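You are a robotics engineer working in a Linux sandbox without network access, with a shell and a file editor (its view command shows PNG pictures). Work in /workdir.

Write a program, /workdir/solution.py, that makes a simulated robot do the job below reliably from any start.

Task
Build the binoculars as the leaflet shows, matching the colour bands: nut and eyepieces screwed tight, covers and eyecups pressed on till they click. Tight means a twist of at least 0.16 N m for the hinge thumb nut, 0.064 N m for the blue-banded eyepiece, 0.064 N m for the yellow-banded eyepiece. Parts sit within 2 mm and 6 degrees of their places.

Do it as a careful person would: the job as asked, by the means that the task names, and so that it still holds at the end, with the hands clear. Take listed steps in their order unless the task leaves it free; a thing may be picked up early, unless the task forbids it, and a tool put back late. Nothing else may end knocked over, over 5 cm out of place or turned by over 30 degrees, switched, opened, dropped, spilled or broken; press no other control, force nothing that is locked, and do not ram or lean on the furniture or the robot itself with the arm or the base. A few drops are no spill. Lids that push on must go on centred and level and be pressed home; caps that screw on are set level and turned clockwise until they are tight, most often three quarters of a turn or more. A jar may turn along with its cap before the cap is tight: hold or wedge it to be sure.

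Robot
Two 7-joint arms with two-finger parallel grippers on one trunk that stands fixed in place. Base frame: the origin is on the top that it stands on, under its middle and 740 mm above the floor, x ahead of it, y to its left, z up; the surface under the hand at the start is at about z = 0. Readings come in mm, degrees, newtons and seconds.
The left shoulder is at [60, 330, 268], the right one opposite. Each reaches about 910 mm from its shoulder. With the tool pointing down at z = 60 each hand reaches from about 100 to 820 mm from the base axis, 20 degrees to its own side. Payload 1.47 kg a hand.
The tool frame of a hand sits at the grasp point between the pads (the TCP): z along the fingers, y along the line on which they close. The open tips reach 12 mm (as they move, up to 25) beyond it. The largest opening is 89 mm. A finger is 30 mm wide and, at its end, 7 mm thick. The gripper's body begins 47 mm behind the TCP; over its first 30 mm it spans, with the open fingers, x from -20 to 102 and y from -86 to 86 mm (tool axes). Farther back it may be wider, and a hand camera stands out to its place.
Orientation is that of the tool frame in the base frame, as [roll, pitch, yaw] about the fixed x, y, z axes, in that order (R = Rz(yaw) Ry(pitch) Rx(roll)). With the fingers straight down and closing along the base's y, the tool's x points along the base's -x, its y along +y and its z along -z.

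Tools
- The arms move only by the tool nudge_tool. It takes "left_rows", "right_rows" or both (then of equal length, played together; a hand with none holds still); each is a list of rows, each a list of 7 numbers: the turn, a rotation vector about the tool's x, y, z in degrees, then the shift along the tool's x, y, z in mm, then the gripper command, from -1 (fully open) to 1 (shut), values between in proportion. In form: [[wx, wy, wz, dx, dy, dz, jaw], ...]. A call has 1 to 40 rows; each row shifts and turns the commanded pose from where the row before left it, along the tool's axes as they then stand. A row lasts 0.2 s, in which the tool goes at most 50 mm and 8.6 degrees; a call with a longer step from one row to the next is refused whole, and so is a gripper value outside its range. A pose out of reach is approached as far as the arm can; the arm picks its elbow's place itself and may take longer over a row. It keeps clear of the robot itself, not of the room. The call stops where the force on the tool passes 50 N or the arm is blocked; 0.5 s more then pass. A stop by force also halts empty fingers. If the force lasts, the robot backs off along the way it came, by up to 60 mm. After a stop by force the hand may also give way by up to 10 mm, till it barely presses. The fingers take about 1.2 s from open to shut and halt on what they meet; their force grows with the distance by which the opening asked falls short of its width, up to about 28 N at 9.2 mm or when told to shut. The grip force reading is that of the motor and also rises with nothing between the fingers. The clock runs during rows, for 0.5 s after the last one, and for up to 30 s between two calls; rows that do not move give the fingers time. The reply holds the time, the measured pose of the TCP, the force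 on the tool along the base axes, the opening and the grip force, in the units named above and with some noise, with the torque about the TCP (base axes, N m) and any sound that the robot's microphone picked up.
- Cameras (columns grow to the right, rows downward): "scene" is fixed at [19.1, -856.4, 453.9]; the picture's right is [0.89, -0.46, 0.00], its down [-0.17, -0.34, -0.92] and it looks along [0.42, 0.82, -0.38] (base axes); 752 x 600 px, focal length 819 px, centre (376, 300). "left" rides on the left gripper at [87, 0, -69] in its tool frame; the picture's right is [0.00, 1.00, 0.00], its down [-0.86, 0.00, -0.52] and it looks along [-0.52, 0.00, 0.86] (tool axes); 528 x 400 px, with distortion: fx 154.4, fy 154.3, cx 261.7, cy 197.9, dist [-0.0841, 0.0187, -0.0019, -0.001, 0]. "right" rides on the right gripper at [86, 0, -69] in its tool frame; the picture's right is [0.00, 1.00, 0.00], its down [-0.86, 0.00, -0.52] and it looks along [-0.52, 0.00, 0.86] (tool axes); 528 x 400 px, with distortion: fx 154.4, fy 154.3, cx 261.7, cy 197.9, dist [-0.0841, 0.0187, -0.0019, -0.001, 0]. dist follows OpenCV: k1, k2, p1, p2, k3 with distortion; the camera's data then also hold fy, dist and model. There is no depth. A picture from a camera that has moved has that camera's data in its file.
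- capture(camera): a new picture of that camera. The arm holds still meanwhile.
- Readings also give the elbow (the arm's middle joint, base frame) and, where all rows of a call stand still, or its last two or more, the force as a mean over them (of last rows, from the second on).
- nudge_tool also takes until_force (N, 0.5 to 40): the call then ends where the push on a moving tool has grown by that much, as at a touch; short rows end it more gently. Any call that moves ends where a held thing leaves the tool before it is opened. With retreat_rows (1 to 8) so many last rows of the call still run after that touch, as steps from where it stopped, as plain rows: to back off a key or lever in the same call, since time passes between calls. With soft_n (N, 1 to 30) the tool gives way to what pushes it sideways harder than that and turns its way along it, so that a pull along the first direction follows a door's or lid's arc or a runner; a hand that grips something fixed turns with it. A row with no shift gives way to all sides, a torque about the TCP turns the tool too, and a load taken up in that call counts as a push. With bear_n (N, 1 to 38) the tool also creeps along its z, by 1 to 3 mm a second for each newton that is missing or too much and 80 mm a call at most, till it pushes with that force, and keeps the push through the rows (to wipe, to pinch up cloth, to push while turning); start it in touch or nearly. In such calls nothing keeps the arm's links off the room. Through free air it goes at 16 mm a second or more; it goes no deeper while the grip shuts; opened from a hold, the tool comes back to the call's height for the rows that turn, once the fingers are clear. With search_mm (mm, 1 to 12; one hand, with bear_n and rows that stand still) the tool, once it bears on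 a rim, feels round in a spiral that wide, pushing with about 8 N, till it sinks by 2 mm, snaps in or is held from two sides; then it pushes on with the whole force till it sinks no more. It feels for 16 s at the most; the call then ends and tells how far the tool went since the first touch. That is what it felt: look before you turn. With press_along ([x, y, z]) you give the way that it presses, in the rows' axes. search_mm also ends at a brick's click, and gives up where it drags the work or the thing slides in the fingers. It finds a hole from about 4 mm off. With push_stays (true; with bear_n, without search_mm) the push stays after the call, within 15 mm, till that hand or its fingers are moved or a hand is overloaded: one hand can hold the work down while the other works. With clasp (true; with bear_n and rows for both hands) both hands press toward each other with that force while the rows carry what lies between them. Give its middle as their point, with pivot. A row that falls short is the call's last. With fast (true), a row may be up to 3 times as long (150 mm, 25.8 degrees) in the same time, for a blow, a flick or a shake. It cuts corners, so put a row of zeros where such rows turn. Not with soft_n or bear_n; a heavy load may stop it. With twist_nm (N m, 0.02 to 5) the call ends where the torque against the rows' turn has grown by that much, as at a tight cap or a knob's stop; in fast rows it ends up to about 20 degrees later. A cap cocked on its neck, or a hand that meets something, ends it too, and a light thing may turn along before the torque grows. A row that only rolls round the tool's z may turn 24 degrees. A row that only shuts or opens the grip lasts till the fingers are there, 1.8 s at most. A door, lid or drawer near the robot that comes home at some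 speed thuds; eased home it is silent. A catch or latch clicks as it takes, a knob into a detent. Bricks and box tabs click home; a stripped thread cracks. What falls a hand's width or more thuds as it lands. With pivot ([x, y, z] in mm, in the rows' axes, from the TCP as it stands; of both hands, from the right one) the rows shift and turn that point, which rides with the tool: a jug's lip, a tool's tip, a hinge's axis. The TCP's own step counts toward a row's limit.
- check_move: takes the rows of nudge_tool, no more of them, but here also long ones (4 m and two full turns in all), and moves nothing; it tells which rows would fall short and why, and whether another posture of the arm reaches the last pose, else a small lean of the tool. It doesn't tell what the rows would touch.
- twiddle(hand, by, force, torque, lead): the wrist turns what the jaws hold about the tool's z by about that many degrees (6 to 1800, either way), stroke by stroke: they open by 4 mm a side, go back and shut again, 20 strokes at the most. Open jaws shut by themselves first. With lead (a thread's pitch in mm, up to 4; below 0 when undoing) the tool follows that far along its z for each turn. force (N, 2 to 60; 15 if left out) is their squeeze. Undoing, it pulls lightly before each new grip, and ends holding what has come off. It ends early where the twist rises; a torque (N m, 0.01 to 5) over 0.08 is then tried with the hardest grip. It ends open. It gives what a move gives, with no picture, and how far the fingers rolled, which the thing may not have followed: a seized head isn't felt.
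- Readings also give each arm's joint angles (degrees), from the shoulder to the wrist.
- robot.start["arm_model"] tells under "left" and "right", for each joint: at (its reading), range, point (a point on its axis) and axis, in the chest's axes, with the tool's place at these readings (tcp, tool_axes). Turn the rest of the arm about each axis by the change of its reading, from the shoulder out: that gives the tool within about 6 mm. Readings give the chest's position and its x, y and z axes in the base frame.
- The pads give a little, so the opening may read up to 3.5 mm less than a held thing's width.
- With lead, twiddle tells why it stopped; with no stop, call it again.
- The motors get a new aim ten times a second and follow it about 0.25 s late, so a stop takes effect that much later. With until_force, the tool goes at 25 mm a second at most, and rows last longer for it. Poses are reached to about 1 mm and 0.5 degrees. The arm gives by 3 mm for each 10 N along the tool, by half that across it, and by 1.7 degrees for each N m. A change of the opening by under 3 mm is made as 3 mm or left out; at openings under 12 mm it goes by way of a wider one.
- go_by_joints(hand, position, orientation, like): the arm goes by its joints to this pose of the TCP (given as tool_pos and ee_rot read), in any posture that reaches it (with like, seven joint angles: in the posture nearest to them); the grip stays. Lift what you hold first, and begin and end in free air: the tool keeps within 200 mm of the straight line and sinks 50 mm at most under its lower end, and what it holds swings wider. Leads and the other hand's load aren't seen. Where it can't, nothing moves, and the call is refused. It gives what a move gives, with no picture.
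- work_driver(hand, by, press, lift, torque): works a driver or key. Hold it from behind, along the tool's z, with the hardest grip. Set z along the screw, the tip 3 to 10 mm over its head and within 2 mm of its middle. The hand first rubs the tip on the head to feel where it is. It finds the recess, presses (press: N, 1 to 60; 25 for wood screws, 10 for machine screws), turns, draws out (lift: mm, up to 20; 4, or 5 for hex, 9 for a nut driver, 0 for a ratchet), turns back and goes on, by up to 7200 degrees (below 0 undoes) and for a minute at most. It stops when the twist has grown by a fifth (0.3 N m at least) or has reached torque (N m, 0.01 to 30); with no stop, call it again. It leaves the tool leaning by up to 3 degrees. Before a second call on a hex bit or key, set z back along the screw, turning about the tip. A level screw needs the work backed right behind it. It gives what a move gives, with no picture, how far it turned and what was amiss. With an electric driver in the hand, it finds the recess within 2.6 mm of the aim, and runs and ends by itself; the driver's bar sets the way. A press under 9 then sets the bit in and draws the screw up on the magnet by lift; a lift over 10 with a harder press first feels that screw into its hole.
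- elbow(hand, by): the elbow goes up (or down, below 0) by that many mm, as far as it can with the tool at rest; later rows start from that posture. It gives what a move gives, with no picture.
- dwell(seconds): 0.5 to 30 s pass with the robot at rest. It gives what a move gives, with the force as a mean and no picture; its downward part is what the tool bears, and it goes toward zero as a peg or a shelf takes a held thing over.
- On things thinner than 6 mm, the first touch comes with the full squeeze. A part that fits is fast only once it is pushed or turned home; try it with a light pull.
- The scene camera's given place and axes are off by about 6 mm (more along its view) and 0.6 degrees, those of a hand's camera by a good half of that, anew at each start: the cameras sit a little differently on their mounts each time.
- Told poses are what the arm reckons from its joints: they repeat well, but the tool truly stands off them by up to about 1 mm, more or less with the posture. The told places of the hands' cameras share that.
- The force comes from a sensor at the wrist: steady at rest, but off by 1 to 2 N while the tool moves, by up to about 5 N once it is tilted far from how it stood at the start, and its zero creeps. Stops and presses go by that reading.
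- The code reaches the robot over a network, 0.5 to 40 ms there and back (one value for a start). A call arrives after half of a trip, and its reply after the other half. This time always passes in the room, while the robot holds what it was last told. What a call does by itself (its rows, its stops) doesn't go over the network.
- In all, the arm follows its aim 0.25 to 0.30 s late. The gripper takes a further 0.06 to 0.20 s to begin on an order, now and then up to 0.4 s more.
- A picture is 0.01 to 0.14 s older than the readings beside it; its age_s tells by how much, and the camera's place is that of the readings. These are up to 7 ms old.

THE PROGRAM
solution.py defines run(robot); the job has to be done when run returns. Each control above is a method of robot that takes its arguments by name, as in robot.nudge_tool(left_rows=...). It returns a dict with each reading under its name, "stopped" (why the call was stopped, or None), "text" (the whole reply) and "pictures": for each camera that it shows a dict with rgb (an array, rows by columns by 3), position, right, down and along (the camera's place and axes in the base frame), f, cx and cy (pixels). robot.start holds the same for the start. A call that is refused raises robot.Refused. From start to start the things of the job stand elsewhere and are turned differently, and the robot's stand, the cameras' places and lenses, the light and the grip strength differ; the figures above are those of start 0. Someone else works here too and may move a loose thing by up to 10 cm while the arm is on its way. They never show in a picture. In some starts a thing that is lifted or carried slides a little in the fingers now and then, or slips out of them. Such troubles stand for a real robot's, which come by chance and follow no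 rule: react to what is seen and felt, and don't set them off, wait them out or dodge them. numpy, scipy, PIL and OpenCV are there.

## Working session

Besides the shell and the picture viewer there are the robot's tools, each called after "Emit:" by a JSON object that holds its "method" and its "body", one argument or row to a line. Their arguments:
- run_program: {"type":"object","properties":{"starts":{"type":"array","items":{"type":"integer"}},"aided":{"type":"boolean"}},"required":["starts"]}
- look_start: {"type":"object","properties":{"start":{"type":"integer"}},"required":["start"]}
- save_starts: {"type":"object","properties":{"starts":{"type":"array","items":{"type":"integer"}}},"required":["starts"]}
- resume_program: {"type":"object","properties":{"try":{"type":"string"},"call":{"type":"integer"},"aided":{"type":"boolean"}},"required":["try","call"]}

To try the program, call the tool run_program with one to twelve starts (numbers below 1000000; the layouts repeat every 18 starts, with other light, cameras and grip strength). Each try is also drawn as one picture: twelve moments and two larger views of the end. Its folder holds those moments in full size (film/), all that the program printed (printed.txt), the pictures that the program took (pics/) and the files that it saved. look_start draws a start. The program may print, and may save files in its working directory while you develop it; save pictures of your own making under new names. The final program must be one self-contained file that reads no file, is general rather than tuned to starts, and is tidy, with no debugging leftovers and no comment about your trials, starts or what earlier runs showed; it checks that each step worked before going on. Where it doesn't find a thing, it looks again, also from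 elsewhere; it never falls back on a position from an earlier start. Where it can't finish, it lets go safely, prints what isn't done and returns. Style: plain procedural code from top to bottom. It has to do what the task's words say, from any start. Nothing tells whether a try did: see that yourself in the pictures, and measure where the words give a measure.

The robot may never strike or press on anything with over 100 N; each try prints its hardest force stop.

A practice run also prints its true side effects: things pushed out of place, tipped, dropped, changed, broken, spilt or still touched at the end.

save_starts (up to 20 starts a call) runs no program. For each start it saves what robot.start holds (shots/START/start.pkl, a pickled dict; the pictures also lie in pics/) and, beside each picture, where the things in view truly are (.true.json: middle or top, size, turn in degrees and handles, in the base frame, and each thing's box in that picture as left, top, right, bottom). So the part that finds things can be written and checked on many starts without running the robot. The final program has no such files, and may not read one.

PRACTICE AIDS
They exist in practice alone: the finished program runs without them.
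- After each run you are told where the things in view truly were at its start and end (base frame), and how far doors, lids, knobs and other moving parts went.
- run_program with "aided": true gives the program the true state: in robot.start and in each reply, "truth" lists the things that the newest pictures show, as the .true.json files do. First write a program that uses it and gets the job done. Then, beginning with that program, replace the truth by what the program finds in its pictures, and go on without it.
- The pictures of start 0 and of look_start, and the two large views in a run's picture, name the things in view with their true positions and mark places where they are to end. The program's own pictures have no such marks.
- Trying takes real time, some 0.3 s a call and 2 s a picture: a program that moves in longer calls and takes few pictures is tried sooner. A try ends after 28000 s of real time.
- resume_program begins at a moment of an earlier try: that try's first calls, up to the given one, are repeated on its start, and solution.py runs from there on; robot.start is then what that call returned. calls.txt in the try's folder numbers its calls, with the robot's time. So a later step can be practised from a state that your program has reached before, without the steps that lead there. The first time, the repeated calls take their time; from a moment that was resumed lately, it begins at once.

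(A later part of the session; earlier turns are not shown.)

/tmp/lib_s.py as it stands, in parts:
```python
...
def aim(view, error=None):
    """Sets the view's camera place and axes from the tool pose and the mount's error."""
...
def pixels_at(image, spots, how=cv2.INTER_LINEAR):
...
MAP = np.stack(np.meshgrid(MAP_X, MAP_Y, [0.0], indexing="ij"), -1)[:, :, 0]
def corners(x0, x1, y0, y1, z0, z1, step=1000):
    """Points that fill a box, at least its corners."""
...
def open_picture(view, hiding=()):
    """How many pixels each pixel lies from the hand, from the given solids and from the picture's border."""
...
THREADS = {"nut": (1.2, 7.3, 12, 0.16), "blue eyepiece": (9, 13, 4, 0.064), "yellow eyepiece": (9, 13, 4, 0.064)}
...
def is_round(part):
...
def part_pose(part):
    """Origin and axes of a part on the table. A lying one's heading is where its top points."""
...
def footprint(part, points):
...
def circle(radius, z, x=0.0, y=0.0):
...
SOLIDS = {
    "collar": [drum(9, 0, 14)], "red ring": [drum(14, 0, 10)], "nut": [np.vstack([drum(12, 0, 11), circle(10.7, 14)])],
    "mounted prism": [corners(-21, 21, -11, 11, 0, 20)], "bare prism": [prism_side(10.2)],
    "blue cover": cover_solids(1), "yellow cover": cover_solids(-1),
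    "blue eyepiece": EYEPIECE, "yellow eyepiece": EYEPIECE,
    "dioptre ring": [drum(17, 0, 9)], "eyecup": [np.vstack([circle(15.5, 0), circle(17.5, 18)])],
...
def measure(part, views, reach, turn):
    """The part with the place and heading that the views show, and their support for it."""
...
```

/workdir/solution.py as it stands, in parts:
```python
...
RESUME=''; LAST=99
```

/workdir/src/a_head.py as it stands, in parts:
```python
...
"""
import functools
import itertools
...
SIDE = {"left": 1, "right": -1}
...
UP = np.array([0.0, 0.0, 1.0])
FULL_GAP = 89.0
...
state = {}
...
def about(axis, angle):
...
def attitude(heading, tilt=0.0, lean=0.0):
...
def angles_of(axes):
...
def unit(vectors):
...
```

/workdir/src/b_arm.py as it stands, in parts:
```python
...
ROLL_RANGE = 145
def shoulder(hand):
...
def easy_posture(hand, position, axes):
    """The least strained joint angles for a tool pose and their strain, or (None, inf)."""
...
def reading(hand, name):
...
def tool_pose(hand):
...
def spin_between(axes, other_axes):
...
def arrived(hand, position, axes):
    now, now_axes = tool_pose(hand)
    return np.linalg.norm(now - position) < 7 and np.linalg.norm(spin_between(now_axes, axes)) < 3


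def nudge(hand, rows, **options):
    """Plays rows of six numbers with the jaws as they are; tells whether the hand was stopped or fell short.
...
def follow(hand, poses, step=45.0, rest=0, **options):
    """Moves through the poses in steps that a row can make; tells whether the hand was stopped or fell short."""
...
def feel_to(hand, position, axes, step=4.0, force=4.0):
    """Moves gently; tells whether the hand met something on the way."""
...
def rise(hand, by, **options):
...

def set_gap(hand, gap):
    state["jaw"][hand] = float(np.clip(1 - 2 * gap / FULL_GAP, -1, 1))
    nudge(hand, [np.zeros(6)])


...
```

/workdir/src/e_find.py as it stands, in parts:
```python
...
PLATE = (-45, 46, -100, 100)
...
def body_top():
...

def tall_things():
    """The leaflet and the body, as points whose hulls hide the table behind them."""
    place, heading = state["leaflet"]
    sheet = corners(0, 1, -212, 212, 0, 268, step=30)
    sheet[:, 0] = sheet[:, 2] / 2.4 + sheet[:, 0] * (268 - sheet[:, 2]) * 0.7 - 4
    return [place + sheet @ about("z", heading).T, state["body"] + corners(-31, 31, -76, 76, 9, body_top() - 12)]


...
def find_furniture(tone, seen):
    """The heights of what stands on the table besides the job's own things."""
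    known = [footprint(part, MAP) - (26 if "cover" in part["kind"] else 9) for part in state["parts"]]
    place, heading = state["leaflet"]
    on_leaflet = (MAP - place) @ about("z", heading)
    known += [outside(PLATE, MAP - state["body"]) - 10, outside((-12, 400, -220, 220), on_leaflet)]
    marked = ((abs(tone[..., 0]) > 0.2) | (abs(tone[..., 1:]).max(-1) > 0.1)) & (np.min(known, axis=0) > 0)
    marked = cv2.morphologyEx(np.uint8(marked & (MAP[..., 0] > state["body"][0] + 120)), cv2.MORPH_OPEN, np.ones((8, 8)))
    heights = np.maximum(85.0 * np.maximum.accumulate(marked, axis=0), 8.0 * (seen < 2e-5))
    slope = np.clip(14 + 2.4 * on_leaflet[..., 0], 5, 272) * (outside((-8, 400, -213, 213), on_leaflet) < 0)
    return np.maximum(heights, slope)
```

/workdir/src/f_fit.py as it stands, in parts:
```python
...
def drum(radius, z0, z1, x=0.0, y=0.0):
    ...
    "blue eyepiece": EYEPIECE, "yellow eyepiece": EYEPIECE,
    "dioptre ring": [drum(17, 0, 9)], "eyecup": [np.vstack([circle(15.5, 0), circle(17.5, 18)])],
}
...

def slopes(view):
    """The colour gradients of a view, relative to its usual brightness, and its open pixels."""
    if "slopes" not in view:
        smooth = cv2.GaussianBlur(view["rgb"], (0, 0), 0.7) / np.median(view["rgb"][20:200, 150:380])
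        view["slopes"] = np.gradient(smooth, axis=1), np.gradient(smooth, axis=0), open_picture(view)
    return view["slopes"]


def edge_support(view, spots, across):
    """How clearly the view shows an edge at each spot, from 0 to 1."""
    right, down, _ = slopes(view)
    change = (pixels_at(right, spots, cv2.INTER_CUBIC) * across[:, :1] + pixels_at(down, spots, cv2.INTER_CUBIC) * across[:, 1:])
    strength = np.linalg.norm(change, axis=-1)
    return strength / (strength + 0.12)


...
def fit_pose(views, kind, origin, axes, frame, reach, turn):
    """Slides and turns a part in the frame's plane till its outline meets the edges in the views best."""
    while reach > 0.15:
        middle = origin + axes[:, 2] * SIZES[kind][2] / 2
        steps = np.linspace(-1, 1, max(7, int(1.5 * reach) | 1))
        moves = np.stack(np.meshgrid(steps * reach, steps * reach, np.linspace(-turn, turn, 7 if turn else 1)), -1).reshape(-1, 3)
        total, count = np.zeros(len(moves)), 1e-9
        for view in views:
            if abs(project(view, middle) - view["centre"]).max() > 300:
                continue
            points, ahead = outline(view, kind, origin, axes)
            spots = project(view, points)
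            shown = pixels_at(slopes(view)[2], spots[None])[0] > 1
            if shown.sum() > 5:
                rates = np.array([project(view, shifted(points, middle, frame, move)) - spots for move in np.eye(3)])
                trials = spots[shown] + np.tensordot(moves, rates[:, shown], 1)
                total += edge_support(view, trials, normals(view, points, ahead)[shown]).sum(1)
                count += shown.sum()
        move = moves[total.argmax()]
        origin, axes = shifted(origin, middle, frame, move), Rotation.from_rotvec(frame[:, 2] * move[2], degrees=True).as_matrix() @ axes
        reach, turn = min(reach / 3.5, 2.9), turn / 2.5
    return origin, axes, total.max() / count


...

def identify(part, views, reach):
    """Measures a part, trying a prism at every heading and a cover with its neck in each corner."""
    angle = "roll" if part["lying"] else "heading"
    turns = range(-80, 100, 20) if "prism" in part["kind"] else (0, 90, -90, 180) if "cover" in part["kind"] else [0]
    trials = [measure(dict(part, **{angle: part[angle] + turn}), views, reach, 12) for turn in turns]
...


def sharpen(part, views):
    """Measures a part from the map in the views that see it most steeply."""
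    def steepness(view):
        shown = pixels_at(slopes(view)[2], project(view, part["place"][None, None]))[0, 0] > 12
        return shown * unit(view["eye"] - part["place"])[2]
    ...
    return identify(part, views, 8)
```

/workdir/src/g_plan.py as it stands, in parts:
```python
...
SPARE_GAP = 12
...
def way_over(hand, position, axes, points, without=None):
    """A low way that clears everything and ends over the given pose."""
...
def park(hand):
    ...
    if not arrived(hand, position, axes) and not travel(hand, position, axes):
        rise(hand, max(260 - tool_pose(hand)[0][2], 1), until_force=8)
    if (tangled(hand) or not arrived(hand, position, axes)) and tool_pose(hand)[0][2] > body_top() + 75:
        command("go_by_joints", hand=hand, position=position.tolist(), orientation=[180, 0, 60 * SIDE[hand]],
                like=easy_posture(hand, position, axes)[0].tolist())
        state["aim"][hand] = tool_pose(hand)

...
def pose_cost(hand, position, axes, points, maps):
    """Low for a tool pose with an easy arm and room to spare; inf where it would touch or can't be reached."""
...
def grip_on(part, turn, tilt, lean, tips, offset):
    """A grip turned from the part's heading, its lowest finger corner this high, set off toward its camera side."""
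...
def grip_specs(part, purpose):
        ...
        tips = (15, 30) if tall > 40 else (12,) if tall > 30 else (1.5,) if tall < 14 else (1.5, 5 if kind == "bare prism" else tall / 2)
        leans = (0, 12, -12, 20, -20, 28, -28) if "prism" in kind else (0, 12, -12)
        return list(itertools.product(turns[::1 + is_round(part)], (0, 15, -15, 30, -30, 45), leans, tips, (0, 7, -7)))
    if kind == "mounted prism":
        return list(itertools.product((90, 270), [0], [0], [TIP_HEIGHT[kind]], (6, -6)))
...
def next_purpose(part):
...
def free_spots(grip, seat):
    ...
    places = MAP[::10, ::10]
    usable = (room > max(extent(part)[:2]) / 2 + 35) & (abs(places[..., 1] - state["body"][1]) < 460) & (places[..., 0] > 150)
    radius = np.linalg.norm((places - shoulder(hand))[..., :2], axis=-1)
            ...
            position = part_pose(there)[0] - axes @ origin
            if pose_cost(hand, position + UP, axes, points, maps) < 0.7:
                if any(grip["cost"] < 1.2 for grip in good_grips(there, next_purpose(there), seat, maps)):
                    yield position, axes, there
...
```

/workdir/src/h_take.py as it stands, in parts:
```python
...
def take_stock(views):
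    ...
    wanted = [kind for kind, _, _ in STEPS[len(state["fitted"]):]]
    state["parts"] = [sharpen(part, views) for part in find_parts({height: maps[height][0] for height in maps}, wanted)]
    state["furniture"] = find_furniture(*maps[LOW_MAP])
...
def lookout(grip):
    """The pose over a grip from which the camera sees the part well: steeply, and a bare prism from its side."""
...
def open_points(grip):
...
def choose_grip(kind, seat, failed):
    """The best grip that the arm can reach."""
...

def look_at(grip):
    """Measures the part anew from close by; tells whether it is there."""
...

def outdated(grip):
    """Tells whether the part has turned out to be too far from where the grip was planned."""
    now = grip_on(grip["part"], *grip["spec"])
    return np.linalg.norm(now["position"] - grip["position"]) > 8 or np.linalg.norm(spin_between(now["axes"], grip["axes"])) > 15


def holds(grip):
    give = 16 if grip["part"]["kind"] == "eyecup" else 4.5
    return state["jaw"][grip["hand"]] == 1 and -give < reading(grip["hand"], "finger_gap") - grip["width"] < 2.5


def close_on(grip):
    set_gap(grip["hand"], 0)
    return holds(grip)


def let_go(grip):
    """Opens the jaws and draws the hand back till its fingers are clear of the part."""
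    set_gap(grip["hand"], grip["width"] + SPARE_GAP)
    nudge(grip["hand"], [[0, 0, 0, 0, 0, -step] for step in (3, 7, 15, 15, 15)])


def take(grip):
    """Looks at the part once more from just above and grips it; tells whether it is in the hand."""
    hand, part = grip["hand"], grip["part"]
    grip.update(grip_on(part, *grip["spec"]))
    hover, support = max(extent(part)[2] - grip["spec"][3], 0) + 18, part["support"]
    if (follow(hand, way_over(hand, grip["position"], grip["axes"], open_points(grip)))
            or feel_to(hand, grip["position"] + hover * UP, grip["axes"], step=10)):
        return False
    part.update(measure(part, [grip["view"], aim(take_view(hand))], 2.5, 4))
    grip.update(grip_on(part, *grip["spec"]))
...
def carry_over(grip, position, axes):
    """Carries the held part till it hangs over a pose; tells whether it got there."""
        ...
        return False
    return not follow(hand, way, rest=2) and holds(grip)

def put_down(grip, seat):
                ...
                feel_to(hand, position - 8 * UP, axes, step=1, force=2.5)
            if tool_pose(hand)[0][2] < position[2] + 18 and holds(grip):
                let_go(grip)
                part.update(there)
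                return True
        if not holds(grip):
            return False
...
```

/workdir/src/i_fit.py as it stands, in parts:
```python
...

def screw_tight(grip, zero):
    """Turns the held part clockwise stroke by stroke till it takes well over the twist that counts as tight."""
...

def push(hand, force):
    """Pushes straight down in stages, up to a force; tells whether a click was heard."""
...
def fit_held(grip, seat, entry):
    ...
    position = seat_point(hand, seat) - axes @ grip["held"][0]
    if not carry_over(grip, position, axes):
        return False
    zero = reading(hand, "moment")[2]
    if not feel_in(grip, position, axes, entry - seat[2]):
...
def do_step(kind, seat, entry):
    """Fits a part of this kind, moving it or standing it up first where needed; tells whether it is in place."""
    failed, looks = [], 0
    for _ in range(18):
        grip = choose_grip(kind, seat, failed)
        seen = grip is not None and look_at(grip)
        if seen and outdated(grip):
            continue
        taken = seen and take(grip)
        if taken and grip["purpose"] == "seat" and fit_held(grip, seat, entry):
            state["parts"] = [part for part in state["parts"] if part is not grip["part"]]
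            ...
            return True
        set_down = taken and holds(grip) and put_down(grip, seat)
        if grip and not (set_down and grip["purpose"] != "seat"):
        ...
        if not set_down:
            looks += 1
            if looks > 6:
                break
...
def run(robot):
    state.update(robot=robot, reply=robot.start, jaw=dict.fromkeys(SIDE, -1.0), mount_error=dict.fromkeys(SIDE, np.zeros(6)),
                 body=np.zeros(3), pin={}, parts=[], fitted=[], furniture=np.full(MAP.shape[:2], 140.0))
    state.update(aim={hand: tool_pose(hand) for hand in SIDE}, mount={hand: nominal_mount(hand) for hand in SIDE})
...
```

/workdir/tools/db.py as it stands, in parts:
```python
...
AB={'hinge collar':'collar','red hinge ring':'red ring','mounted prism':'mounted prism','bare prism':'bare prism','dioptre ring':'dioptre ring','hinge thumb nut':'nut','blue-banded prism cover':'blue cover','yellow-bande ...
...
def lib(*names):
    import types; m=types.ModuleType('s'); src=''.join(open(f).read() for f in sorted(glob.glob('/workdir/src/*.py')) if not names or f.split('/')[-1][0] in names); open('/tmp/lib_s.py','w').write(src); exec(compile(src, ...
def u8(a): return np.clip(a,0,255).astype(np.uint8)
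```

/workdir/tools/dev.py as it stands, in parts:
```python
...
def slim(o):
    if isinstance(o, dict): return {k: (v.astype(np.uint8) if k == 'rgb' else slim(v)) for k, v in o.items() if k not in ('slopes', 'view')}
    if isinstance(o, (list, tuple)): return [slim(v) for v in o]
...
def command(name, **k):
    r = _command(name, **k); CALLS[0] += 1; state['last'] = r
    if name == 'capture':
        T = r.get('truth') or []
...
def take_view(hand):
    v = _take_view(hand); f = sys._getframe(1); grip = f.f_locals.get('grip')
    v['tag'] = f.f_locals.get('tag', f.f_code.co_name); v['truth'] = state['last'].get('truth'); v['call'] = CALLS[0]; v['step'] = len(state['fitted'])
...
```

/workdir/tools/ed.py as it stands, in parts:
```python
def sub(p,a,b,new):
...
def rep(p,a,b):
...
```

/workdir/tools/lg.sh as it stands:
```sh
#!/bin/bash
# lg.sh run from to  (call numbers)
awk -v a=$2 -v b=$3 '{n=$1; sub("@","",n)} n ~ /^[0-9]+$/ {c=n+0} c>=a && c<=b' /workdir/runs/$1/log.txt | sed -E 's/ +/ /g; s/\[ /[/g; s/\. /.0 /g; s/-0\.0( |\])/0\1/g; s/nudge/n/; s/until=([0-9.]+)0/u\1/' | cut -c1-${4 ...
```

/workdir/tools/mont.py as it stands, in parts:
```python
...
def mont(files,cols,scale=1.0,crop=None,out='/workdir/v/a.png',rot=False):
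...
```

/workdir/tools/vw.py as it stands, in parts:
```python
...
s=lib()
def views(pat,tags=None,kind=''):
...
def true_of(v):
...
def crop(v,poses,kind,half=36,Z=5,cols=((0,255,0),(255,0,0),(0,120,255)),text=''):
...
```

View /workdir/v/a.png

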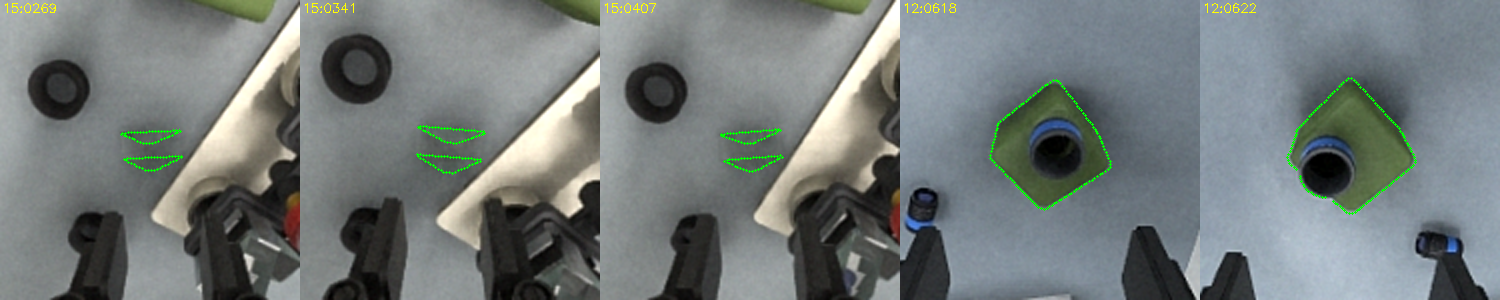

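```bash
cd /workdir; grep -h "left the tool\|thud" runs/03[01]_start*/log.txt runs/02[5-9]_start*/log.txt -H | sed -E 's/ +/ /g; s/runs.//; s/.log.txt//; s/F \[.*gap/gap/; s/stopped in row//' | cut -c1-130 | head -30; echo; grep -h "take <.*True" runs/031_start*/log.txt | wc -l; python3 - <<'E'
import re,glob,collections,numpy as np
D=collections.defaultdict(list)
for f in glob.glob('/workdir/runs/031_start*/log.txt'):
    L=open(f).read().split('\n')
    for i,l in enumerate(L):
        m=re.search(r'looked <([a-z ]+) \[ *([-\d.]+) +([-\d.]+) *\] (-?\d+) fit\S+ sup([\d.]+)( lying)?',l)
        t=re.search(r'truth look_at (.*) \[([-\d.]+), ([-\d.]+)',L[i-2]) if m else None
        if m and t:
            e=np.hypot(float(m[2])-float(t[2]),float(m[3])-float(t[3]))
            D[(m[1].replace('blue ','').replace('yellow ',''),bool(m[6]),e<4)].append(float(m[5]))
for k in sorted(D): print(k,len(D[k]),np.sort(D[k])[:6],max(D[k]))
E
tools/lg.sh 031_start4 716 729 125
```

```text
031_start10: 131 307s l nudge1 [316.5 -50.4 136.8] [85.8 0.1 0. ] gap 0.0 STOP  1 (left hand): the held thing left the tool; the c
031_start3: 139 341s l nudge1 [314.6 50.3 136.3] [92.5 -0.1 -0.1] gap 0.0 STOP  1 (left hand): the held thing left the tool; the c
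031_start3: 143 350s l nudge1 [314.9 50.3 136. ] [97.5 -0.1 -0.1] gap 0.0 STOP  1 (left hand): the held thing left the tool; the c
031_start4: 378 772s r nudge4 [316. -4.4 157.2] [41. 0.1 -0.4] gap 37.2 STOP  3 (right hand): the held thing left the tool; the co
031_start4: 438 869s r nudge3 [ 390.4 -186. 55.8] [-75.5 -0.2 -12. ] gap 0.0 STOP  3 (right hand): the held thing left the tool; t
031_start4: 569 1140s l nudge1 [ 353.2 -200.2 48.2] [-83.2 -14.8 -11.7] gap 0.0 STOP  1 (left hand): the held thing left the tool;
031_start4: 945 1888s l nudge10 [398.8 362.5 225.9] [-135. 0.2 -0.1] gap 88.8 q [ 1 -25 -6 141 -2 64 -138] heard: thud, thud
031_start4: 1069 2109s r nudge26 [ 250.2 -659.6 320.4] [-60. -0. 0.1] gap 88.3 q [-112 -28 42 120 18 81 -17] heard: thud
031_start4: 1071 2116s l nudge32 [239.9 150.6 212.8] [-165.1 0.2 0. ] gap 88.8 q [ -1 -56 36 154 30 78 -150] heard: thud
031_start8: 181 375s l nudge1 [214.8 100.1 134.8] [88.9 -0. 0. ] gap 0.0 STOP  1 (left hand): the held thing left the tool; the co
029_start1: 397 654s l nudge15 [460. 399.9 178.9] [ 9.7 -0.2 0. ] gap 21.7 STOP  15 (left hand): the held thing left the tool; the
029_start6: 969 1314s l nudge3 [265.2 48.9 162.6] [40.9 -0.1 0. ] gap 32.9 STOP  3 (left hand): the held thing left the tool; the 
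029_start6: 1005 1377s l nudge5 [ 248.9 -216.5 99.3] [-162.1 60.2 0.3] gap 35.3 STOP  5 (left hand): the held thing left the tool;

78
('bare prism', False, np.False_) 6 [0.41 0.41 0.43 0.44 0.44 0.45] 0.45
('bare prism', False, np.True_) 6 [0.27 0.34 0.35 0.36 0.4  0.41] 0.41
('collar', False, np.False_) 18 [0.4  0.42 0.43 0.43 0.43 0.43] 0.56
('collar', False, np.True_) 12 [0.54 0.58 0.61 0.61 0.63 0.64] 0.83
('cover', False, np.False_) 10 [0.32 0.37 0.46 0.56 0.56 0.57] 0.58
('cover', False, np.True_) 3 [0.4  0.57 0.63] 0.63
('cover', True, np.False_) 5 [0.37 0.37 0.39 0.44 0.49] 0.49
('cover', True, np.True_) 4 [0.56 0.57 0.58 0.6 ] 0.6
('dioptre ring', False, np.True_) 4 [0.45 0.61 0.62 0.66] 0.66
('eyecup', False, np.False_) 1 [0.18] 0.18
('eyecup', False, np.True_) 3 [0.62 0.65 0.67] 0.67
('eyepiece', False, np.True_) 2 [0.56 0.59] 0.59
('eyepiece', True, np.True_) 9 [0.55 0.58 0.59 0.62 0.65 0.67] 0.71
('mounted prism', False, np.False_) 1 [0.36] 0.36
('mounted prism', False, np.True_) 11 [0.37 0.39 0.41 0.43 0.44 0.49] 0.59
('nut', False, np.False_) 58 [0.13 0.15 0.24 0.24 0.24 0.25] 0.58
('nut', False, np.True_) 11 [0.4  0.43 0.45 0.48 0.5  0.52] 0.67
('red ring', False, np.True_) 13 [0.61 0.61 0.61 0.63 0.64 0.64] 0.72
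 716 1428s l n14 u2.5 [304.8 -13.9 169.8] [90.6 0 0.2] F [0.0 0.9 0.5] M [-0.01, 0.0, 0.04] gap 23.7 STOP stopped in row 12 (
@716 1428s feel_in <left seat blue eyepiece [160.8 -98.9] 163 spec[0 0 0 22 0] c0.3 held[0.5 0.2 47.1]> [304.7 -14.1 170.0 ] 
 717 1441s l n40 twist=0.05 [305.5 -13.5 166.0 ] [-69.4 -0.1 0.0 ] F [-0.3 1.2 -1.7] M [0.0, 0.05, 0.06] gap 23.7 
 718 1448s l n31 twist=0.05 [305.5 -14.3 162.8] [166.7 0.1 0.2] F [-0.1 -0.3 0.8] M [0.0, -0.03, 0.05] gap 23.7 
 719 1448s l n1 [304.9 -13.5 164.0 ] [166.2 0 0.2] F [0.0 0.2 0.6] M [-0.02, -0.03, 0.04] gap 32.3 
 720 1452s l n13 [304.9 -14.3 162.8] [93.3 -0.1 0.1] F [0.2 0.2 0.6] M [-0.01, 0.0, 0.04] gap 32.3 q [-1 -7 54 133 8 52 142] 
 721 1452s l n1 [304.8 -14.4 162.8] [93.2 0.2 -0.3] F [-0.2 0.4 0.7] M [-0.04, -0.06, 0.04] gap 32.3 
 722 1454s l n1 [304.7 -14.4 162.8] [93.2 0.2 -0.3] F [-0.8 0.0 0.9] M [-0.01, -0.07, 0.04] gap 23.9 
 723 1464s l n40 twist=0.05 [304.7 -13.6 158.6] [-66.7 0 0.0 ] F [0.1 0.7 0.7] M [-0.02, -0.02, 0.05] gap 23.9 
 724 1469s l n32 twist=0.05 [305.3 -13.9 157.0 ] [-143.9 -0.2 -0.1] F [0.2 0.6 1.1] M [-0.02, -0.03, -0.01] gap 23.9 STOP sto
 725 1470s l n1 [305.4 -13.9 156.9] [-145.5 -0.2 -0.1] F [0.3 0.2 0.8] M [0.01, -0.03, 0.11] gap 23.9 
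 726 1471s l n1 [305.4 -13.9 156.9] [-147.7 -0.2 -0.1] F [0.3 0.1 0.7] M [0.01, -0.03, 0.11] gap 23.9 
 727 1472s l n1 [305.5 -13.9 156.8] [-149.6 -0.1 -0.1] F [0.3 0.3 0.7] M [-0.02, -0.02, 0.12] gap 23.9 
 728 1472s l n1 [305.5 -13.9 156.8] [-151.4 -0.1 -0.1] F [0.3 0.1 0.9] M [0.0, -0.01, 0.12] gap 23.9 
 729 1473s l n1 [305.6 -14.0 156.7] [-153.4 -0.1 -0.1] F [0.3 -0.1 0.7] M [0.0, -0.01, 0.14] gap 23.9 
@729 1473s screw_tight <left seat blue eyepiece [160.8 -98.9] 163 spec[0 0 0 22 0] c0.3 held[0.5 0.2 47.1]> 0.04 -> True cpu0
 truth let_go blue-banded eyepiece [305.0, -14.0, 128.0] 156.0 0 in tool [0.6 0.2 28.7]
```

```bash
cd /workdir; grep -c "looked <collar" runs/031_start*/log.txt; for r in $(grep -c "looked <collar" runs/031_start*/log.txt | awk -F: '$2>4{print $1}'); do grep -B2 "looked <collar" $r | grep -v "^@\|--" | sed -E 's/ +/ /g' | cut -c1-90 | head -8; done; cat > tools/t2.py <<'E'
from vw import *
import itertools
V=[v for v in views('0[23]*',('take','look_at'),'eyecup') if v['truth'] and 'eye' in v]
print(len(V))
import layouts
ims=[]
for v in V[:10]:
    t=[t for t in v['truth'] if AB.get(t['name'])=='eyecup']
    if not t: continue
    t=min(t,key=lambda t:np.linalg.norm(t['centre']-v['grip']['part']['place']))
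    p=dict(v['grip']['part'],place=np.array(t['centre'])*[1,1,0])
    ims.append(crop(v,[s.part_pose(p)],'eyecup',half=42,Z=4))
mont(ims,5)
E
cd tools; python3 t2.py
```

```text
runs/031_start0/log.txt:1
runs/031_start1/log.txt:1
runs/031_start10/log.txt:1
runs/031_start12/log.txt:1
runs/031_start14/log.txt:1
runs/031_start15/log.txt:1
runs/031_start2/log.txt:1
runs/031_start3/log.txt:1
runs/031_start4/log.txt:2
runs/031_start6/log.txt:1
runs/031_start7/log.txt:18
runs/031_start8/log.txt:1
 truth look_at hinge collar [530.0, 434.0, 7.0] 120.0 0 in tool [150.2 68.2 92.4]
 looked <collar [523.3 256.4] 0 fit0.95 sup0.51>
 truth look_at hinge collar [530.0, 434.0, 7.0] 120.0 0 in tool [ 53.9 -167.3 90. ]
 looked <collar [502.1 249.4] 0 fit0.95 sup0.40>
 truth look_at hinge collar [530.0, 434.0, 7.0] 120.0 0 in tool [185.7 26.2 93.3]
 looked <collar [501. 225.5] 0 fit0.95 sup0.45>
 truth look_at hinge thumb nut [318.0, 141.0, 7.0] -60.0 0 in tool [-188.9 -70.6 205.5]
 looked <collar [504.9 236.5] 0 fit0.95 sup0.55>
7
```

View /workdir/v/a.png

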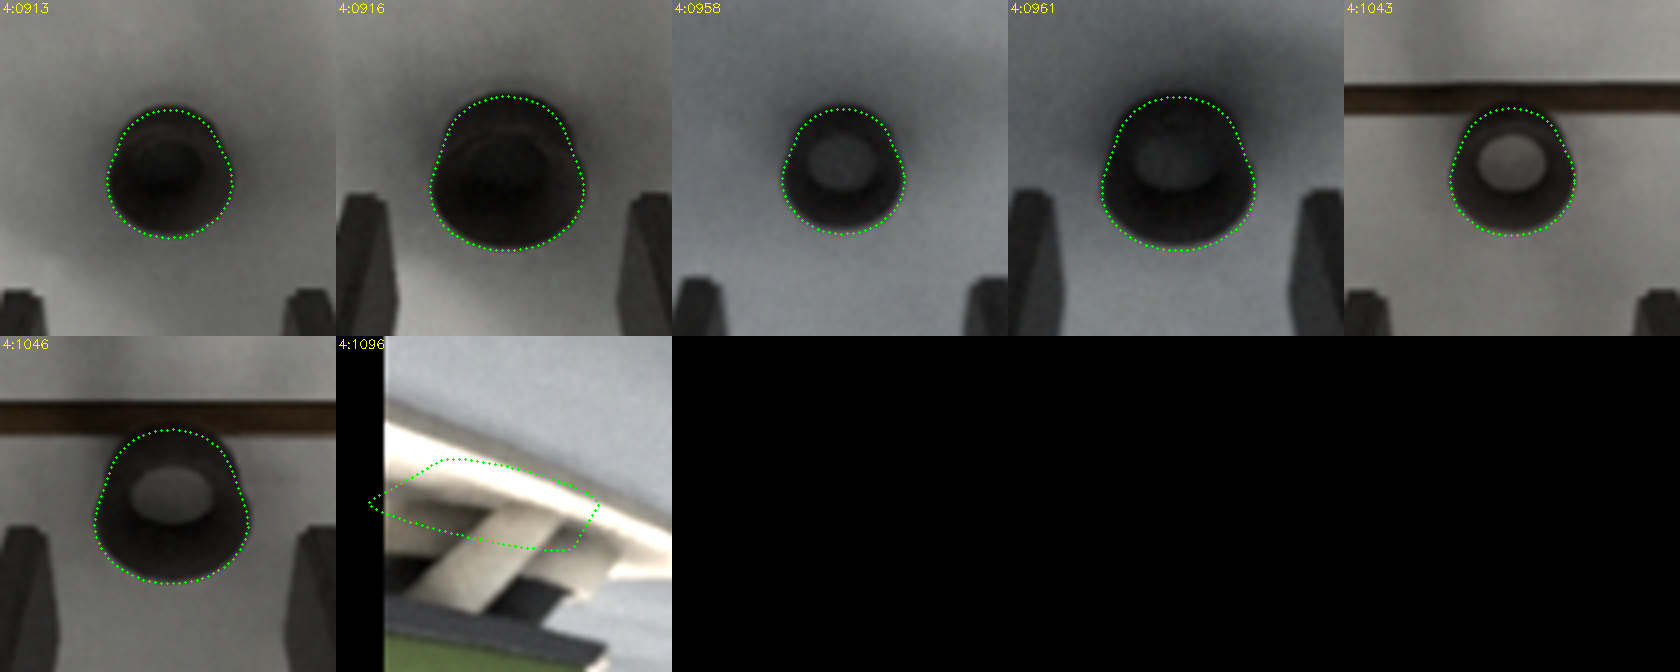

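```bash
cd /workdir/tools; cat > t3.py <<'E'
from vw import *
V=[v for v in views('031_start4',('take','look_at'),'eyecup')][:6]
for r0,r1 in ((15.5,17.5),(17,17),(17.3,17.3),(16.6,16.6),(17.4,16.6),(16.6,17.2),(17.4,16)):
    s.SOLIDS['eyecup']=[np.vstack([s.circle(r0,0),s.circle(r1,18)])]; out=[]
    for a,b in zip(V[::2],V[1::2]):
        t=true_of(b); m=s.measure(b['grip']['part'],[a,b],3,0); out.append(np.r_[((m['place']-t['centre'])@b['axes'])[:2],m['support']])
    print(r0,r1,*out)
E
python3 t3.py; cat ed.py
```

```text
15.5 17.5 [1.28 0.44 0.65] [ 1.68 -0.11  0.65] [1.71 0.21 0.6 ]
17 17 [-0.07  0.49  0.65] [ 0.26 -0.11  0.65] [0.28 0.21 0.6 ]
17.3 17.3 [-0.13  0.44  0.65] [ 0.18 -0.13  0.64] [0.16 0.21 0.6 ]
16.6 16.6 [0.1  0.5  0.63] [ 0.38 -0.07  0.64] [0.5  0.21 0.59]
17.4 16.6 [-0.54  0.43  0.64] [-0.27 -0.1   0.64] [-0.21  0.21  0.59]
16.6 17.2 [0.39 0.44 0.65] [ 0.68 -0.08  0.65] [0.71 0.21 0.61]
17.4 16 [-0.91  0.49  0.61] [-0.5  -0.03  0.63] [-0.5   0.3   0.57]
def sub(p,a,b,new):
    s=open(p).read(); i=s.index(a); j=s.index(b,i) if b else len(s); open(p,'w').write(s[:i]+new+s[j:])
def rep(p,a,b):
    s=open(p).read(); assert s.count(a)==1,(p,a,s.count(a)); open(p,'w').write(s.replace(a,b))
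```

```bash
cd /workdir; tools/lg.sh 029_start1 393 401 210; echo; tools/lg.sh 029_start6 1001 1008 210; cat tools/slides.py | head -30; python3 tools/slides.py 031 | tail -20
```

```text
 393 648s l n14 u2.5 [317.3 44.5 109.4] [90.2 0 0.0 ] F [0.0 -0.1 0.5] M [-0.05, 0.14, 0.02] gap 58.7 STOP stopped in row 3 (left hand): the force on the tool changed by as much
 394 649s l n3 [317.8 44.5 112.3] [90.2 0.1 -0.1] F [0.4 0.2 -0.7] M [-0.04, 0.03, 0.02] gap 58.7 
@394 649s feel_in <left seat blue cover [540.1 440.2] -77 spec[90 0 0 21 0] c0.4 held[0.1 0.1 41.3]> [315.9 45.9 100.6] [90.1 0 0.0 ] 44.80 -> False cpu0
@394 649s fit_held <left seat blue cover [540.1 440.2] -77 spec[90 0 0 21 0] c0.4 held[0.1 0.1 41.3]> [0.0 46.0 59.2] 104 -> False cpu0
 396 650s l n3 [318.1 44.6 124.5] [90.2 0.1 -0.1] F [0.8 0.0 -0.7] M [-0.02, 0.08, 0.03] gap 58.7 
 397 654s l n15 [460.0 399.9 178.9] [9.7 -0.2 0.0 ] F [0.4 0.1 -0.3] M [-0.04, 0.03, 0.02] gap 21.7 STOP stopped in row 15 (left hand): the held thing left the tool; the comma
@397 654s put_down <left seat blue cover [540.1 440.2] -77 spec[90 0 0 21 0] c0.4 held[0.1 0.1 41.3]> [0.0 46.0 59.2] -> False cpu0
 398 656s l n1 [459.8 399.9 178.8] [9.7 -0.2 0.0 ] F [0.7 -0.1 0.0 ] M [0.01, 0.07, 0.02] gap 88.7 
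 399 662s l n30 [241.6 193.8 225.7] [-165.1 0 0 ] F [0.7 0.4 0.1] M [-0.04, 0.07, 0.03] gap 88.7 
 401 665s l n12 [270.5 537.2 226.3] [-119.9 0.1 0.1] F [0.5 0.1 0.1] M [-0.02, 0.04, 0.03] gap 88.7 

 1001 1371s l n8 [169.0 -198.7 99.6] [-169.6 59.8 -0.3] F [-0.7 0.8 -0.4] M [-0.02, -0.02, 0.17] gap 58.9 
 1002 1374s l n15 u4.0 [170.0 -198.6 43.9] [-168.5 59.8 -0.4] F [-1.1 1.3 0.8] M [-0.02, -0.1, 0.2] gap 58.9 STOP stopped in row 15 (left hand): the force on the tool changed by as muc
 1004 1376s l n3 [169.9 -198.4 56.2] [-168.6 59.8 -0.4] F [-0.8 0.9 -0.4] M [-0.04, -0.03, 0.17] gap 58.9 
 1005 1377s l n5 [248.9 -216.5 99.3] [-162.1 60.2 0.3] F [-0.7 0.7 0.2] M [-0.01, -0.05, 0.18] gap 35.3 STOP stopped in row 5 (left hand): the held thing left the tool; the comman
@1005 1377s put_down <left stand yellow cover [193.3 -291.0 ] 83 spec[0 -30 0 13 -3] c0.9 held[-22.8 0.0 24.2]> [0.0 -46.0 59.2] -> False cpu2
 1006 1379s l n1 [249.1 -216.6 99.1] [-162.1 60.2 0.3] F [-0.7 0.8 0.1] M [-0.01, -0.04, 0.18] gap 88.7 
 1007 1384s l n20 [241.7 194.4 225.7] [-164.9 0 -0.1] F [-0.5 -0.1 -0.1] M [0.01, -0.07, 0.01] gap 88.7 
import sys,glob,re,numpy as np
for d in sorted(glob.glob(f'/workdir/runs/{sys.argv[1]}_*')):
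    print('==',d[-12:]); last=None; call=0
    for l in open(d+'/log.txt'):
        m=re.match(r'\s+(\d+) (\d+)s',l)
        if m: call=int(m[1])
        if 'left the tool' in l: print('  OUT',call,l[12:60].strip(),last and last[0],re.findall(r'STOP(.*)',l)[0][:20],re.findall('heard.*',l))
        m=re.match(r'\s+truth (\S+) (.*?) \[(.*?)\] (\S+) (\S+) in tool \[(.*)\]',l)
        if m:
            v=np.array(m[6].split(),float)
            if m[1]=='seat_in_hand': last=(m[2],v,m[5])
            elif m[1] not in('take','look_at') and last and (np.linalg.norm(v-last[1])>1.6 or (m[1]=='feel_in' and int(m[5])>1)): print('  slide',call,m[1],m[2][:22],np.round(v-last[1],1),'tilt',last[2],m[5],'' if m[2]==last[0] else '(other)')
  slide 83 feel_in red hinge ring [ 0.3 -1.8  0.4] tilt 0 0 
  slide 88 let_go red hinge ring [ 0.5 -1.6  0. ] tilt 0 0 
  slide 142 let_go hinge thumb nut [-2.3 -2.1  6.2] tilt 0 0 
== s/031_start3
  slide 85 feel_in red hinge ring [-2.3 -1.5 -0.2] tilt 0 0 
  slide 90 let_go red hinge ring [-1.7 -2.1  0. ] tilt 0 0 
  slide 106 feel_in hinge thumb nut [ 1.4  2.  -0.2] tilt 0 1 
  OUT 139 1s l nudge1 [314.6  50.3 136.3] [92.5 -0.1 -0.1] hinge thumb nut  stopped in row 1 (l []
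  OUT 143 0s l nudge1 [314.9  50.3 136. ] [97.5 -0.1 -0.1] hinge thumb nut  stopped in row 1 (l []
== s/031_start4
  slide 187 let_go hinge thumb nut [ 0.9 -0.5  7.7] tilt 0 0 
  OUT 378 2s r nudge4 [316.   -4.4 157.2] [41.   0.1 -0.4] blue-banded prism cover  stopped in row 3 (r []
  OUT 438 9s r nudge3 [ 390.4 -186.    55.8] [-75.5  -0.2 blue-banded eyepiece  stopped in row 3 (r []
  OUT 569 40s l nudge1 [ 353.2 -200.2   48.2] [-83.2 -14.8 blue-banded eyepiece  stopped in row 1 (l []
  slide 774 let_go yellow-banded eyepiece [-1.7 -0.8  0.3] tilt 90 0 
== s/031_start6
  slide 142 let_go hinge thumb nut [ 0.1 -0.1  6.3] tilt 0 0 
== s/031_start7
== s/031_start8
  OUT 181 5s l nudge1 [214.8 100.1 134.8] [88.9 -0.   0. ] hinge thumb nut  stopped in row 1 (l []
```

```bash
cd /workdir; cp -r src src_031; cat > /tmp/e.py <<'E'
import sys; sys.path.insert(0,'/workdir/tools')
from ed import *
S='/workdir/src/'
# furniture
rep(S+'e_find.py','''    marked = cv2.morphologyEx(np.uint8(marked & (MAP[..., 0] > state["body"][0] + 120)), cv2.MORPH_OPEN, np.ones((8, 8)))
''','''    marked = cv2.morphologyEx(np.uint8(marked & (MAP[..., 0] > state["body"][0] + 120)), cv2.MORPH_CLOSE, np.ones((5, 5)))
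    marked = cv2.morphologyEx(marked, cv2.MORPH_OPEN, np.ones((9, 9)))
''')
rep(S+'e_find.py','''    return [place + sheet @ about("z", heading).T, state["body"] + corners(-31, 31, -76, 76, 9, body_top() - 12)]
''','''    return [place + sheet @ about("z", heading).T, body_hull()]
''')
rep(S+'e_find.py','''def tall_things():''','''def body_hull():
    return state["body"] + corners(-31, 31, -76, 76, 9, body_top() - 12)


def tall_things():''')
rep(S+'f_fit.py','np.vstack([circle(15.5, 0), circle(17.5, 18)])','drum(17.1, 0, 18)')
sub(S+'f_fit.py','def slopes(view):','def edge_support','''def solids_of(part):
    origin, axes = part_pose(part)
    return [origin + solid @ axes.T for solid in SOLIDS[part["kind"]]]


def with_slopes(view, others=()):
    """Adds the view's open pixels and their colour gradients; the stand, the body and other parts are left out."""
    hiding = [state["body"] + corners(*PLATE, 0, 8), body_hull()] + [solid for part in others for solid in solids_of(part)]
    smooth = cv2.GaussianBlur(view["rgb"], (0, 0), 0.7) / np.median(view["rgb"][20:200, 150:380])
    view["open"] = np.minimum(open_picture(aim(view)), open_picture(view, hiding) - 1)
    view["slopes"] = [np.gradient(smooth, axis=axis) * (view["open"] > 1)[..., None] for axis in (1, 0)]
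    return view


''')
rep(S+'f_fit.py','right, down, _ = slopes(view)','right, down = view["slopes"]')
rep(S+'f_fit.py','shown = pixels_at(slopes(view)[2], spots[None])[0] > 1','shown = pixels_at(view["open"], spots[None])[0] > 1')
rep(S+'f_fit.py','pixels_at(slopes(view)[2], project','pixels_at(view["open"], project')
sub(S+'f_fit.py','def identify(','def sharpen','''def best_measure(part, changes, views, reach):
    """Measures a part as it is thought to be and with each of some changes; gives what fits best."""
    trials = [measure(dict(part, **change), views, reach, 12) for change in [{}] + changes]
    return max(trials, key=lambda trial: trial["support"] + 0.015 * (trial is trials[0]))


def identify(part, views, reach):
    """Measures a part, trying a prism at every heading and a cover on each of its sides."""
    turns = (20, -20, 40, -40, 60, -60, 80, -80) if "prism" in part["kind"] else () if is_round(part) else (28, -28)
    part = best_measure(part, [{"heading": part["heading"] + turn} for turn in turns], views, reach)
    if "cover" not in part["kind"]:
        return part
    quarters = (0, 90, 180, 270)
    ways = [(False, 0)] + [(True, roll) for roll in quarters]
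    return best_measure(part, [{"heading": part["heading"] + turn, "lying": lying, "roll": roll}
                               for turn in quarters for lying, roll in ways], views, 12)


''')
rep(S+'h_take.py','''    state["parts"] = [sharpen(part, views) for part in''','''    views = [with_slopes(view) for view in views]
    state["parts"] = [sharpen(part, views) for part in''')
sub(S+'h_take.py','def look_at(grip):','def outdated','''def close_view(grip):
    part = grip["part"]
    return with_slopes(take_view(grip["hand"]), [other for other in state["parts"]
                                                 if other is not part and footprint(other, part["place"]) < 90])


def look_at(grip):
    """Measures the part anew from close by; tells whether it is there."""
    hand, part = grip["hand"], grip["part"]
    set_gap(hand, grip["width"] + SPARE_GAP)
    if follow(hand, way_over(hand, *lookout(grip), open_points(grip)), rest=2):
        return False
    grip["view"] = close_view(grip)
    part.update(identify(part, [grip["view"]], 20))
    return part["support"] > (0.22 if part["kind"] == "bare prism" else 0.32)


''')
sub(S+'h_take.py','def outdated(grip):','def let_go','''def outdated(grip):
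    """Tells whether the part has turned out to be too far from where and how the grip was planned."""
    now = grip_on(grip["part"], *grip["spec"])
    return (np.linalg.norm(now["position"] - grip["position"]) > 8 or np.linalg.norm(spin_between(now["axes"], grip["axes"])) > 15
            or grip["purpose"] not in ("move", next_purpose(grip["part"])))


def shut_gap(grip):
    """The opening to ask for when gripping: soft rubber is only squeezed a little."""
    return grip["width"] - 5.5 if grip["part"]["kind"] == "eyecup" else 0


def loaded(grip):
    """Tells whether the jaws are shut on something."""
    hand = grip["hand"]
    return state["jaw"][hand] == jaw_for(shut_gap(grip)) and reading(hand, "finger_gap") > max(shut_gap(grip) + 1, 4)


def holds(grip):
    """Tells whether the jaws are shut on something as wide as the part."""
    return loaded(grip) and -4.5 < reading(grip["hand"], "finger_gap") - grip["width"] < 2.5


def close_on(grip):
    set_gap(grip["hand"], shut_gap(grip))
    return holds(grip)


''')
rep(S+'h_take.py','[grip["view"], aim(take_view(hand))]','[grip["view"], close_view(grip)]')
rep(S+'h_take.py','    return not follow(hand, way, rest=2) and holds(grip)','    return not follow(hand, way, rest=2) and loaded(grip)')
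rep(S+'h_take.py','''            if tool_pose(hand)[0][2] < position[2] + 18 and holds(grip):
                let_go(grip)
                part.update(there)
                return True
        if not holds(grip):''','''            if tool_pose(hand)[0][2] < position[2] + 18 and loaded(grip):
                in_order = holds(grip)
                let_go(grip)
                part.update(there)
                return in_order
        if not loaded(grip):''')
rep(S+'b_arm.py','''def set_gap(hand, gap):
    state["jaw"][hand] = float(np.clip(1 - 2 * gap / FULL_GAP, -1, 1))
''','''def jaw_for(gap):
    return float(np.clip(1 - 2 * gap / FULL_GAP, -1, 1))


def set_gap(hand, gap):
    state["jaw"][hand] = jaw_for(gap)
''')
# park
rep(S+'g_plan.py','''        rise(hand, max(260 - tool_pose(hand)[0][2], 1), until_force=8)
''','''        now, now_axes = tool_pose(hand)
        outward = (now - shoulder(hand)) * [1, 1, 0]
        way_up = UP + unit(outward) * np.clip((520 - np.linalg.norm(outward)) / 200, -0.5, 0.6)
        feel_to(hand, now + max(260 - now[2], 1) * way_up, now_axes, step=10, force=8)
''')
rep(S+'g_plan.py','''        command("go_by_joints", hand=hand, position=position.tolist(), orientation=[180, 0, 60 * SIDE[hand]],
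                like=easy_posture(hand, position, axes)[0].tolist())
''','''        with contextlib.suppress(state["robot"].Refused):
            command("go_by_joints", hand=hand, position=position.tolist(), orientation=[180, 0, 60 * SIDE[hand]],
                    like=easy_posture(hand, position, axes)[0].tolist())
''')
rep(S+'a_head.py','import functools','import contextlib\nimport functools')
rep(S+'g_plan.py','''(abs(places[..., 1] - state["body"][1]) < 460) & (places[..., 0] > 150)''','''(abs(places[..., 1] - state["body"][1] / 4) < 450) & (places[..., 0] > 150)''')
rep(S+'g_plan.py','''            if pose_cost(hand, position + UP, axes, points, maps) < 0.7:
''','''            drawn_back = position - 55 * axes[:, 2] + 60 * UP
            if pose_cost(hand, position + UP, axes, points, maps) < 0.7 and easy_posture(hand, drawn_back, axes)[1] < 0.9:
''')
rep(S+'g_plan.py','''leans = (0, 12, -12, 20, -20, 28, -28) if "prism" in kind else (0, 12, -12)
        return list(itertools.product(turns[::1 + is_round(part)], (0, 15, -15, 30, -30, 45), leans, tips, (0, 7, -7)))''',
'''leans = (0, 12, -12, 20, -20, 28, -28) if "prism" in kind else (0, 12, -12)
        specs = itertools.product(turns[::1 + is_round(part)], (0, 15, -15, 30, -30, 45), leans, tips, (0, 7, -7))
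        return [spec for spec in specs if not ("eyepiece" in kind and part["lying"] and spec[0] % 180 and (spec[2] or spec[4]))]''')
# screwing
sub(S+'i_fit.py','def screw_tight','def push','''def tighten(hand, tight, zero):
    """Turns on in small steps while the twist stays up; tells whether it came well over what counts as tight."""
    twists = []
    while len(twists) < 4 or len(twists) < 12 and twists[-1] > 0.6 * tight:
        nudge(hand, [[0, 0, 2, 0, 0, 0]])
        twists.append(reading(hand, "moment")[2] - zero)
        if twists[-1] > tight + max(0.4 * tight, 0.035):
            return True
    return np.mean(twists[-4:]) > tight + 0.02


def screw_tight(grip, zero):
    """Turns the held part clockwise stroke by stroke, following it down its thread; tells whether it came tight."""
    hand, (lead, travel_in, step, tight) = grip["hand"], THREADS[grip["part"]["kind"]]
    start, rolled = tool_pose(hand)[0], 0.0
    for _ in range(30):
        room = reading(hand, "joint angles")[6] * SIDE[hand] + ROLL_RANGE
        if room < 30:
            set_gap(hand, grip["width"] + 9)
            nudge(hand, [[0, 0, -(2 * ROLL_RANGE - room) / 13, 0, 0, 0]] * 13)
            follow(hand, [(start - min(lead * rolled / 360, travel_in) * UP, attitude(angles_of(tool_pose(hand)[1])[0]))])
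            zero = reading(hand, "moment")[2]
            if not close_on(grip):
                return False
            continue
        depths = np.minimum(lead * (rolled + step * np.arange(min(int(room / step), 40) + 1)) / 360, travel_in)
        resisted = nudge(hand, [[0, 0, step, 0, 0, sink] for sink in np.diff(depths)], twist_nm=max(tight / 2, 0.05))
        rolled += room - reading(hand, "joint angles")[6] * SIDE[hand] - ROLL_RANGE
        if resisted and tighten(hand, tight, zero):
            return True
    return False


''')
rep(S+'i_fit.py','''    if not carry_over(grip, position, axes):
        return False
    zero''','''    if not (carry_over(grip, position, axes) and holds(grip)):
        return False
    zero''')
rep(S+'i_fit.py','''    failed, looks = [], 0
    for _ in range(18):
        grip = choose_grip(kind, seat, failed)
        seen = grip is not None and look_at(grip)
        if seen and outdated(grip):
            continue
        taken = seen and take(grip)
''','''    failed, looks, changes = [], 0, 0
    for _ in range(22):
        grip = choose_grip(kind, seat, failed)
        seen = grip is not None and look_at(grip)
        changes = changes + 1 if seen and outdated(grip) else 0
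        if changes in (1, 2):
            continue
        taken = seen and not changes and take(grip)
''')
rep(S+'i_fit.py','set_down = taken and holds(grip) and put_down','set_down = taken and loaded(grip) and put_down')
rep(S+'i_fit.py','''            looks += 1
''','''            looks, changes = looks + 1, 0
''')
rep(S+'i_fit.py','furniture=np.full(MAP.shape[:2], 140.0))','furniture=np.clip(2.4 * (MAP[..., 0] - 390), 140, 272))')
D='/workdir/tools/dev.py'
rep(D,"f = sys._getframe(1); grip","f = sys._getframe(1); f = f.f_back if f.f_code.co_name == 'close_view' else f; grip")
rep(D,"('slopes', 'view')","('slopes', 'open', 'view')")
rep(D,"CALLS[0] += 1; state['last'] = r","CALLS[0] += 1; state['last'] = r\n    if r.get('clock', 0) > 2300 and not RESUME: raise TimeoutError('dev time cap')")
E
python3 /tmp/e.py; ./mk.sh; cat tools/fit1.py
```

```text
1392 solution.py
from map1 import *
s=lib('a','b','c','d','e','f'); import map1; map1.s=s; MM=pickle.load(open('/workdir/v/maps2.pkl','rb')); O=pickle.load(open('/workdir/v/found.pkl','rb')); E={}; OUT=[]
for L in range(18):
    V=[s.aim(v) for v in use(L)['views']]; s.state['body'],s.state['leaflet']=O[L][:2]; t=time.time()
    F=s.state['parts']=[s.sharpen(p,V) for p in s.find_parts({h:m[0] for h,m in MM[L].items()},[t[0] for t in TRUTH[L]])]; t=time.time()-t
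    OUT.append((O[L][0],O[L][1],F,s.find_furniture(*MM[L][9.])))
    for kind,x,y,a in TRUTH[L]:
        c=[p for p in F if p['kind']==kind and np.hypot(*(p['place'][:2]-[x,y]))<16]
        if not c: print(L,'MISS',kind,x,y,[(p['place'],p['fit']) for p in F if p['kind']==kind]); continue
        p=c[0]; m=180 if 'prism' in kind else 360; e=(p['place']-[x,y,0])@s.about('z',a); da=0 if s.is_round(p) else (p['heading']-a+m/2)%m-m/2
        E.setdefault(kind,[]).append((p['fit'],p['support'],e[0],e[1],np.hypot(*e[:2]),da))
        if np.hypot(*e[:2])>4 or abs(da)>8: print(L,kind,x,y,e[:2],round(da),round(p['support'],2))
pickle.dump(OUT,open('/workdir/v/found2.pkl','wb')); print(t)
for k,v in E.items(): v=np.array(v); print(f'{k:16s} fit',np.percentile(v[:,0],[0,50]),'sup',np.percentile(v[:,1],[0,50,100]),'bias',np.median(v[:,[2,3,5]],0),'err',np.percentile(v[:,4],[50,90]),np.percentile(abs(v[:,5]),[50,90]))
```

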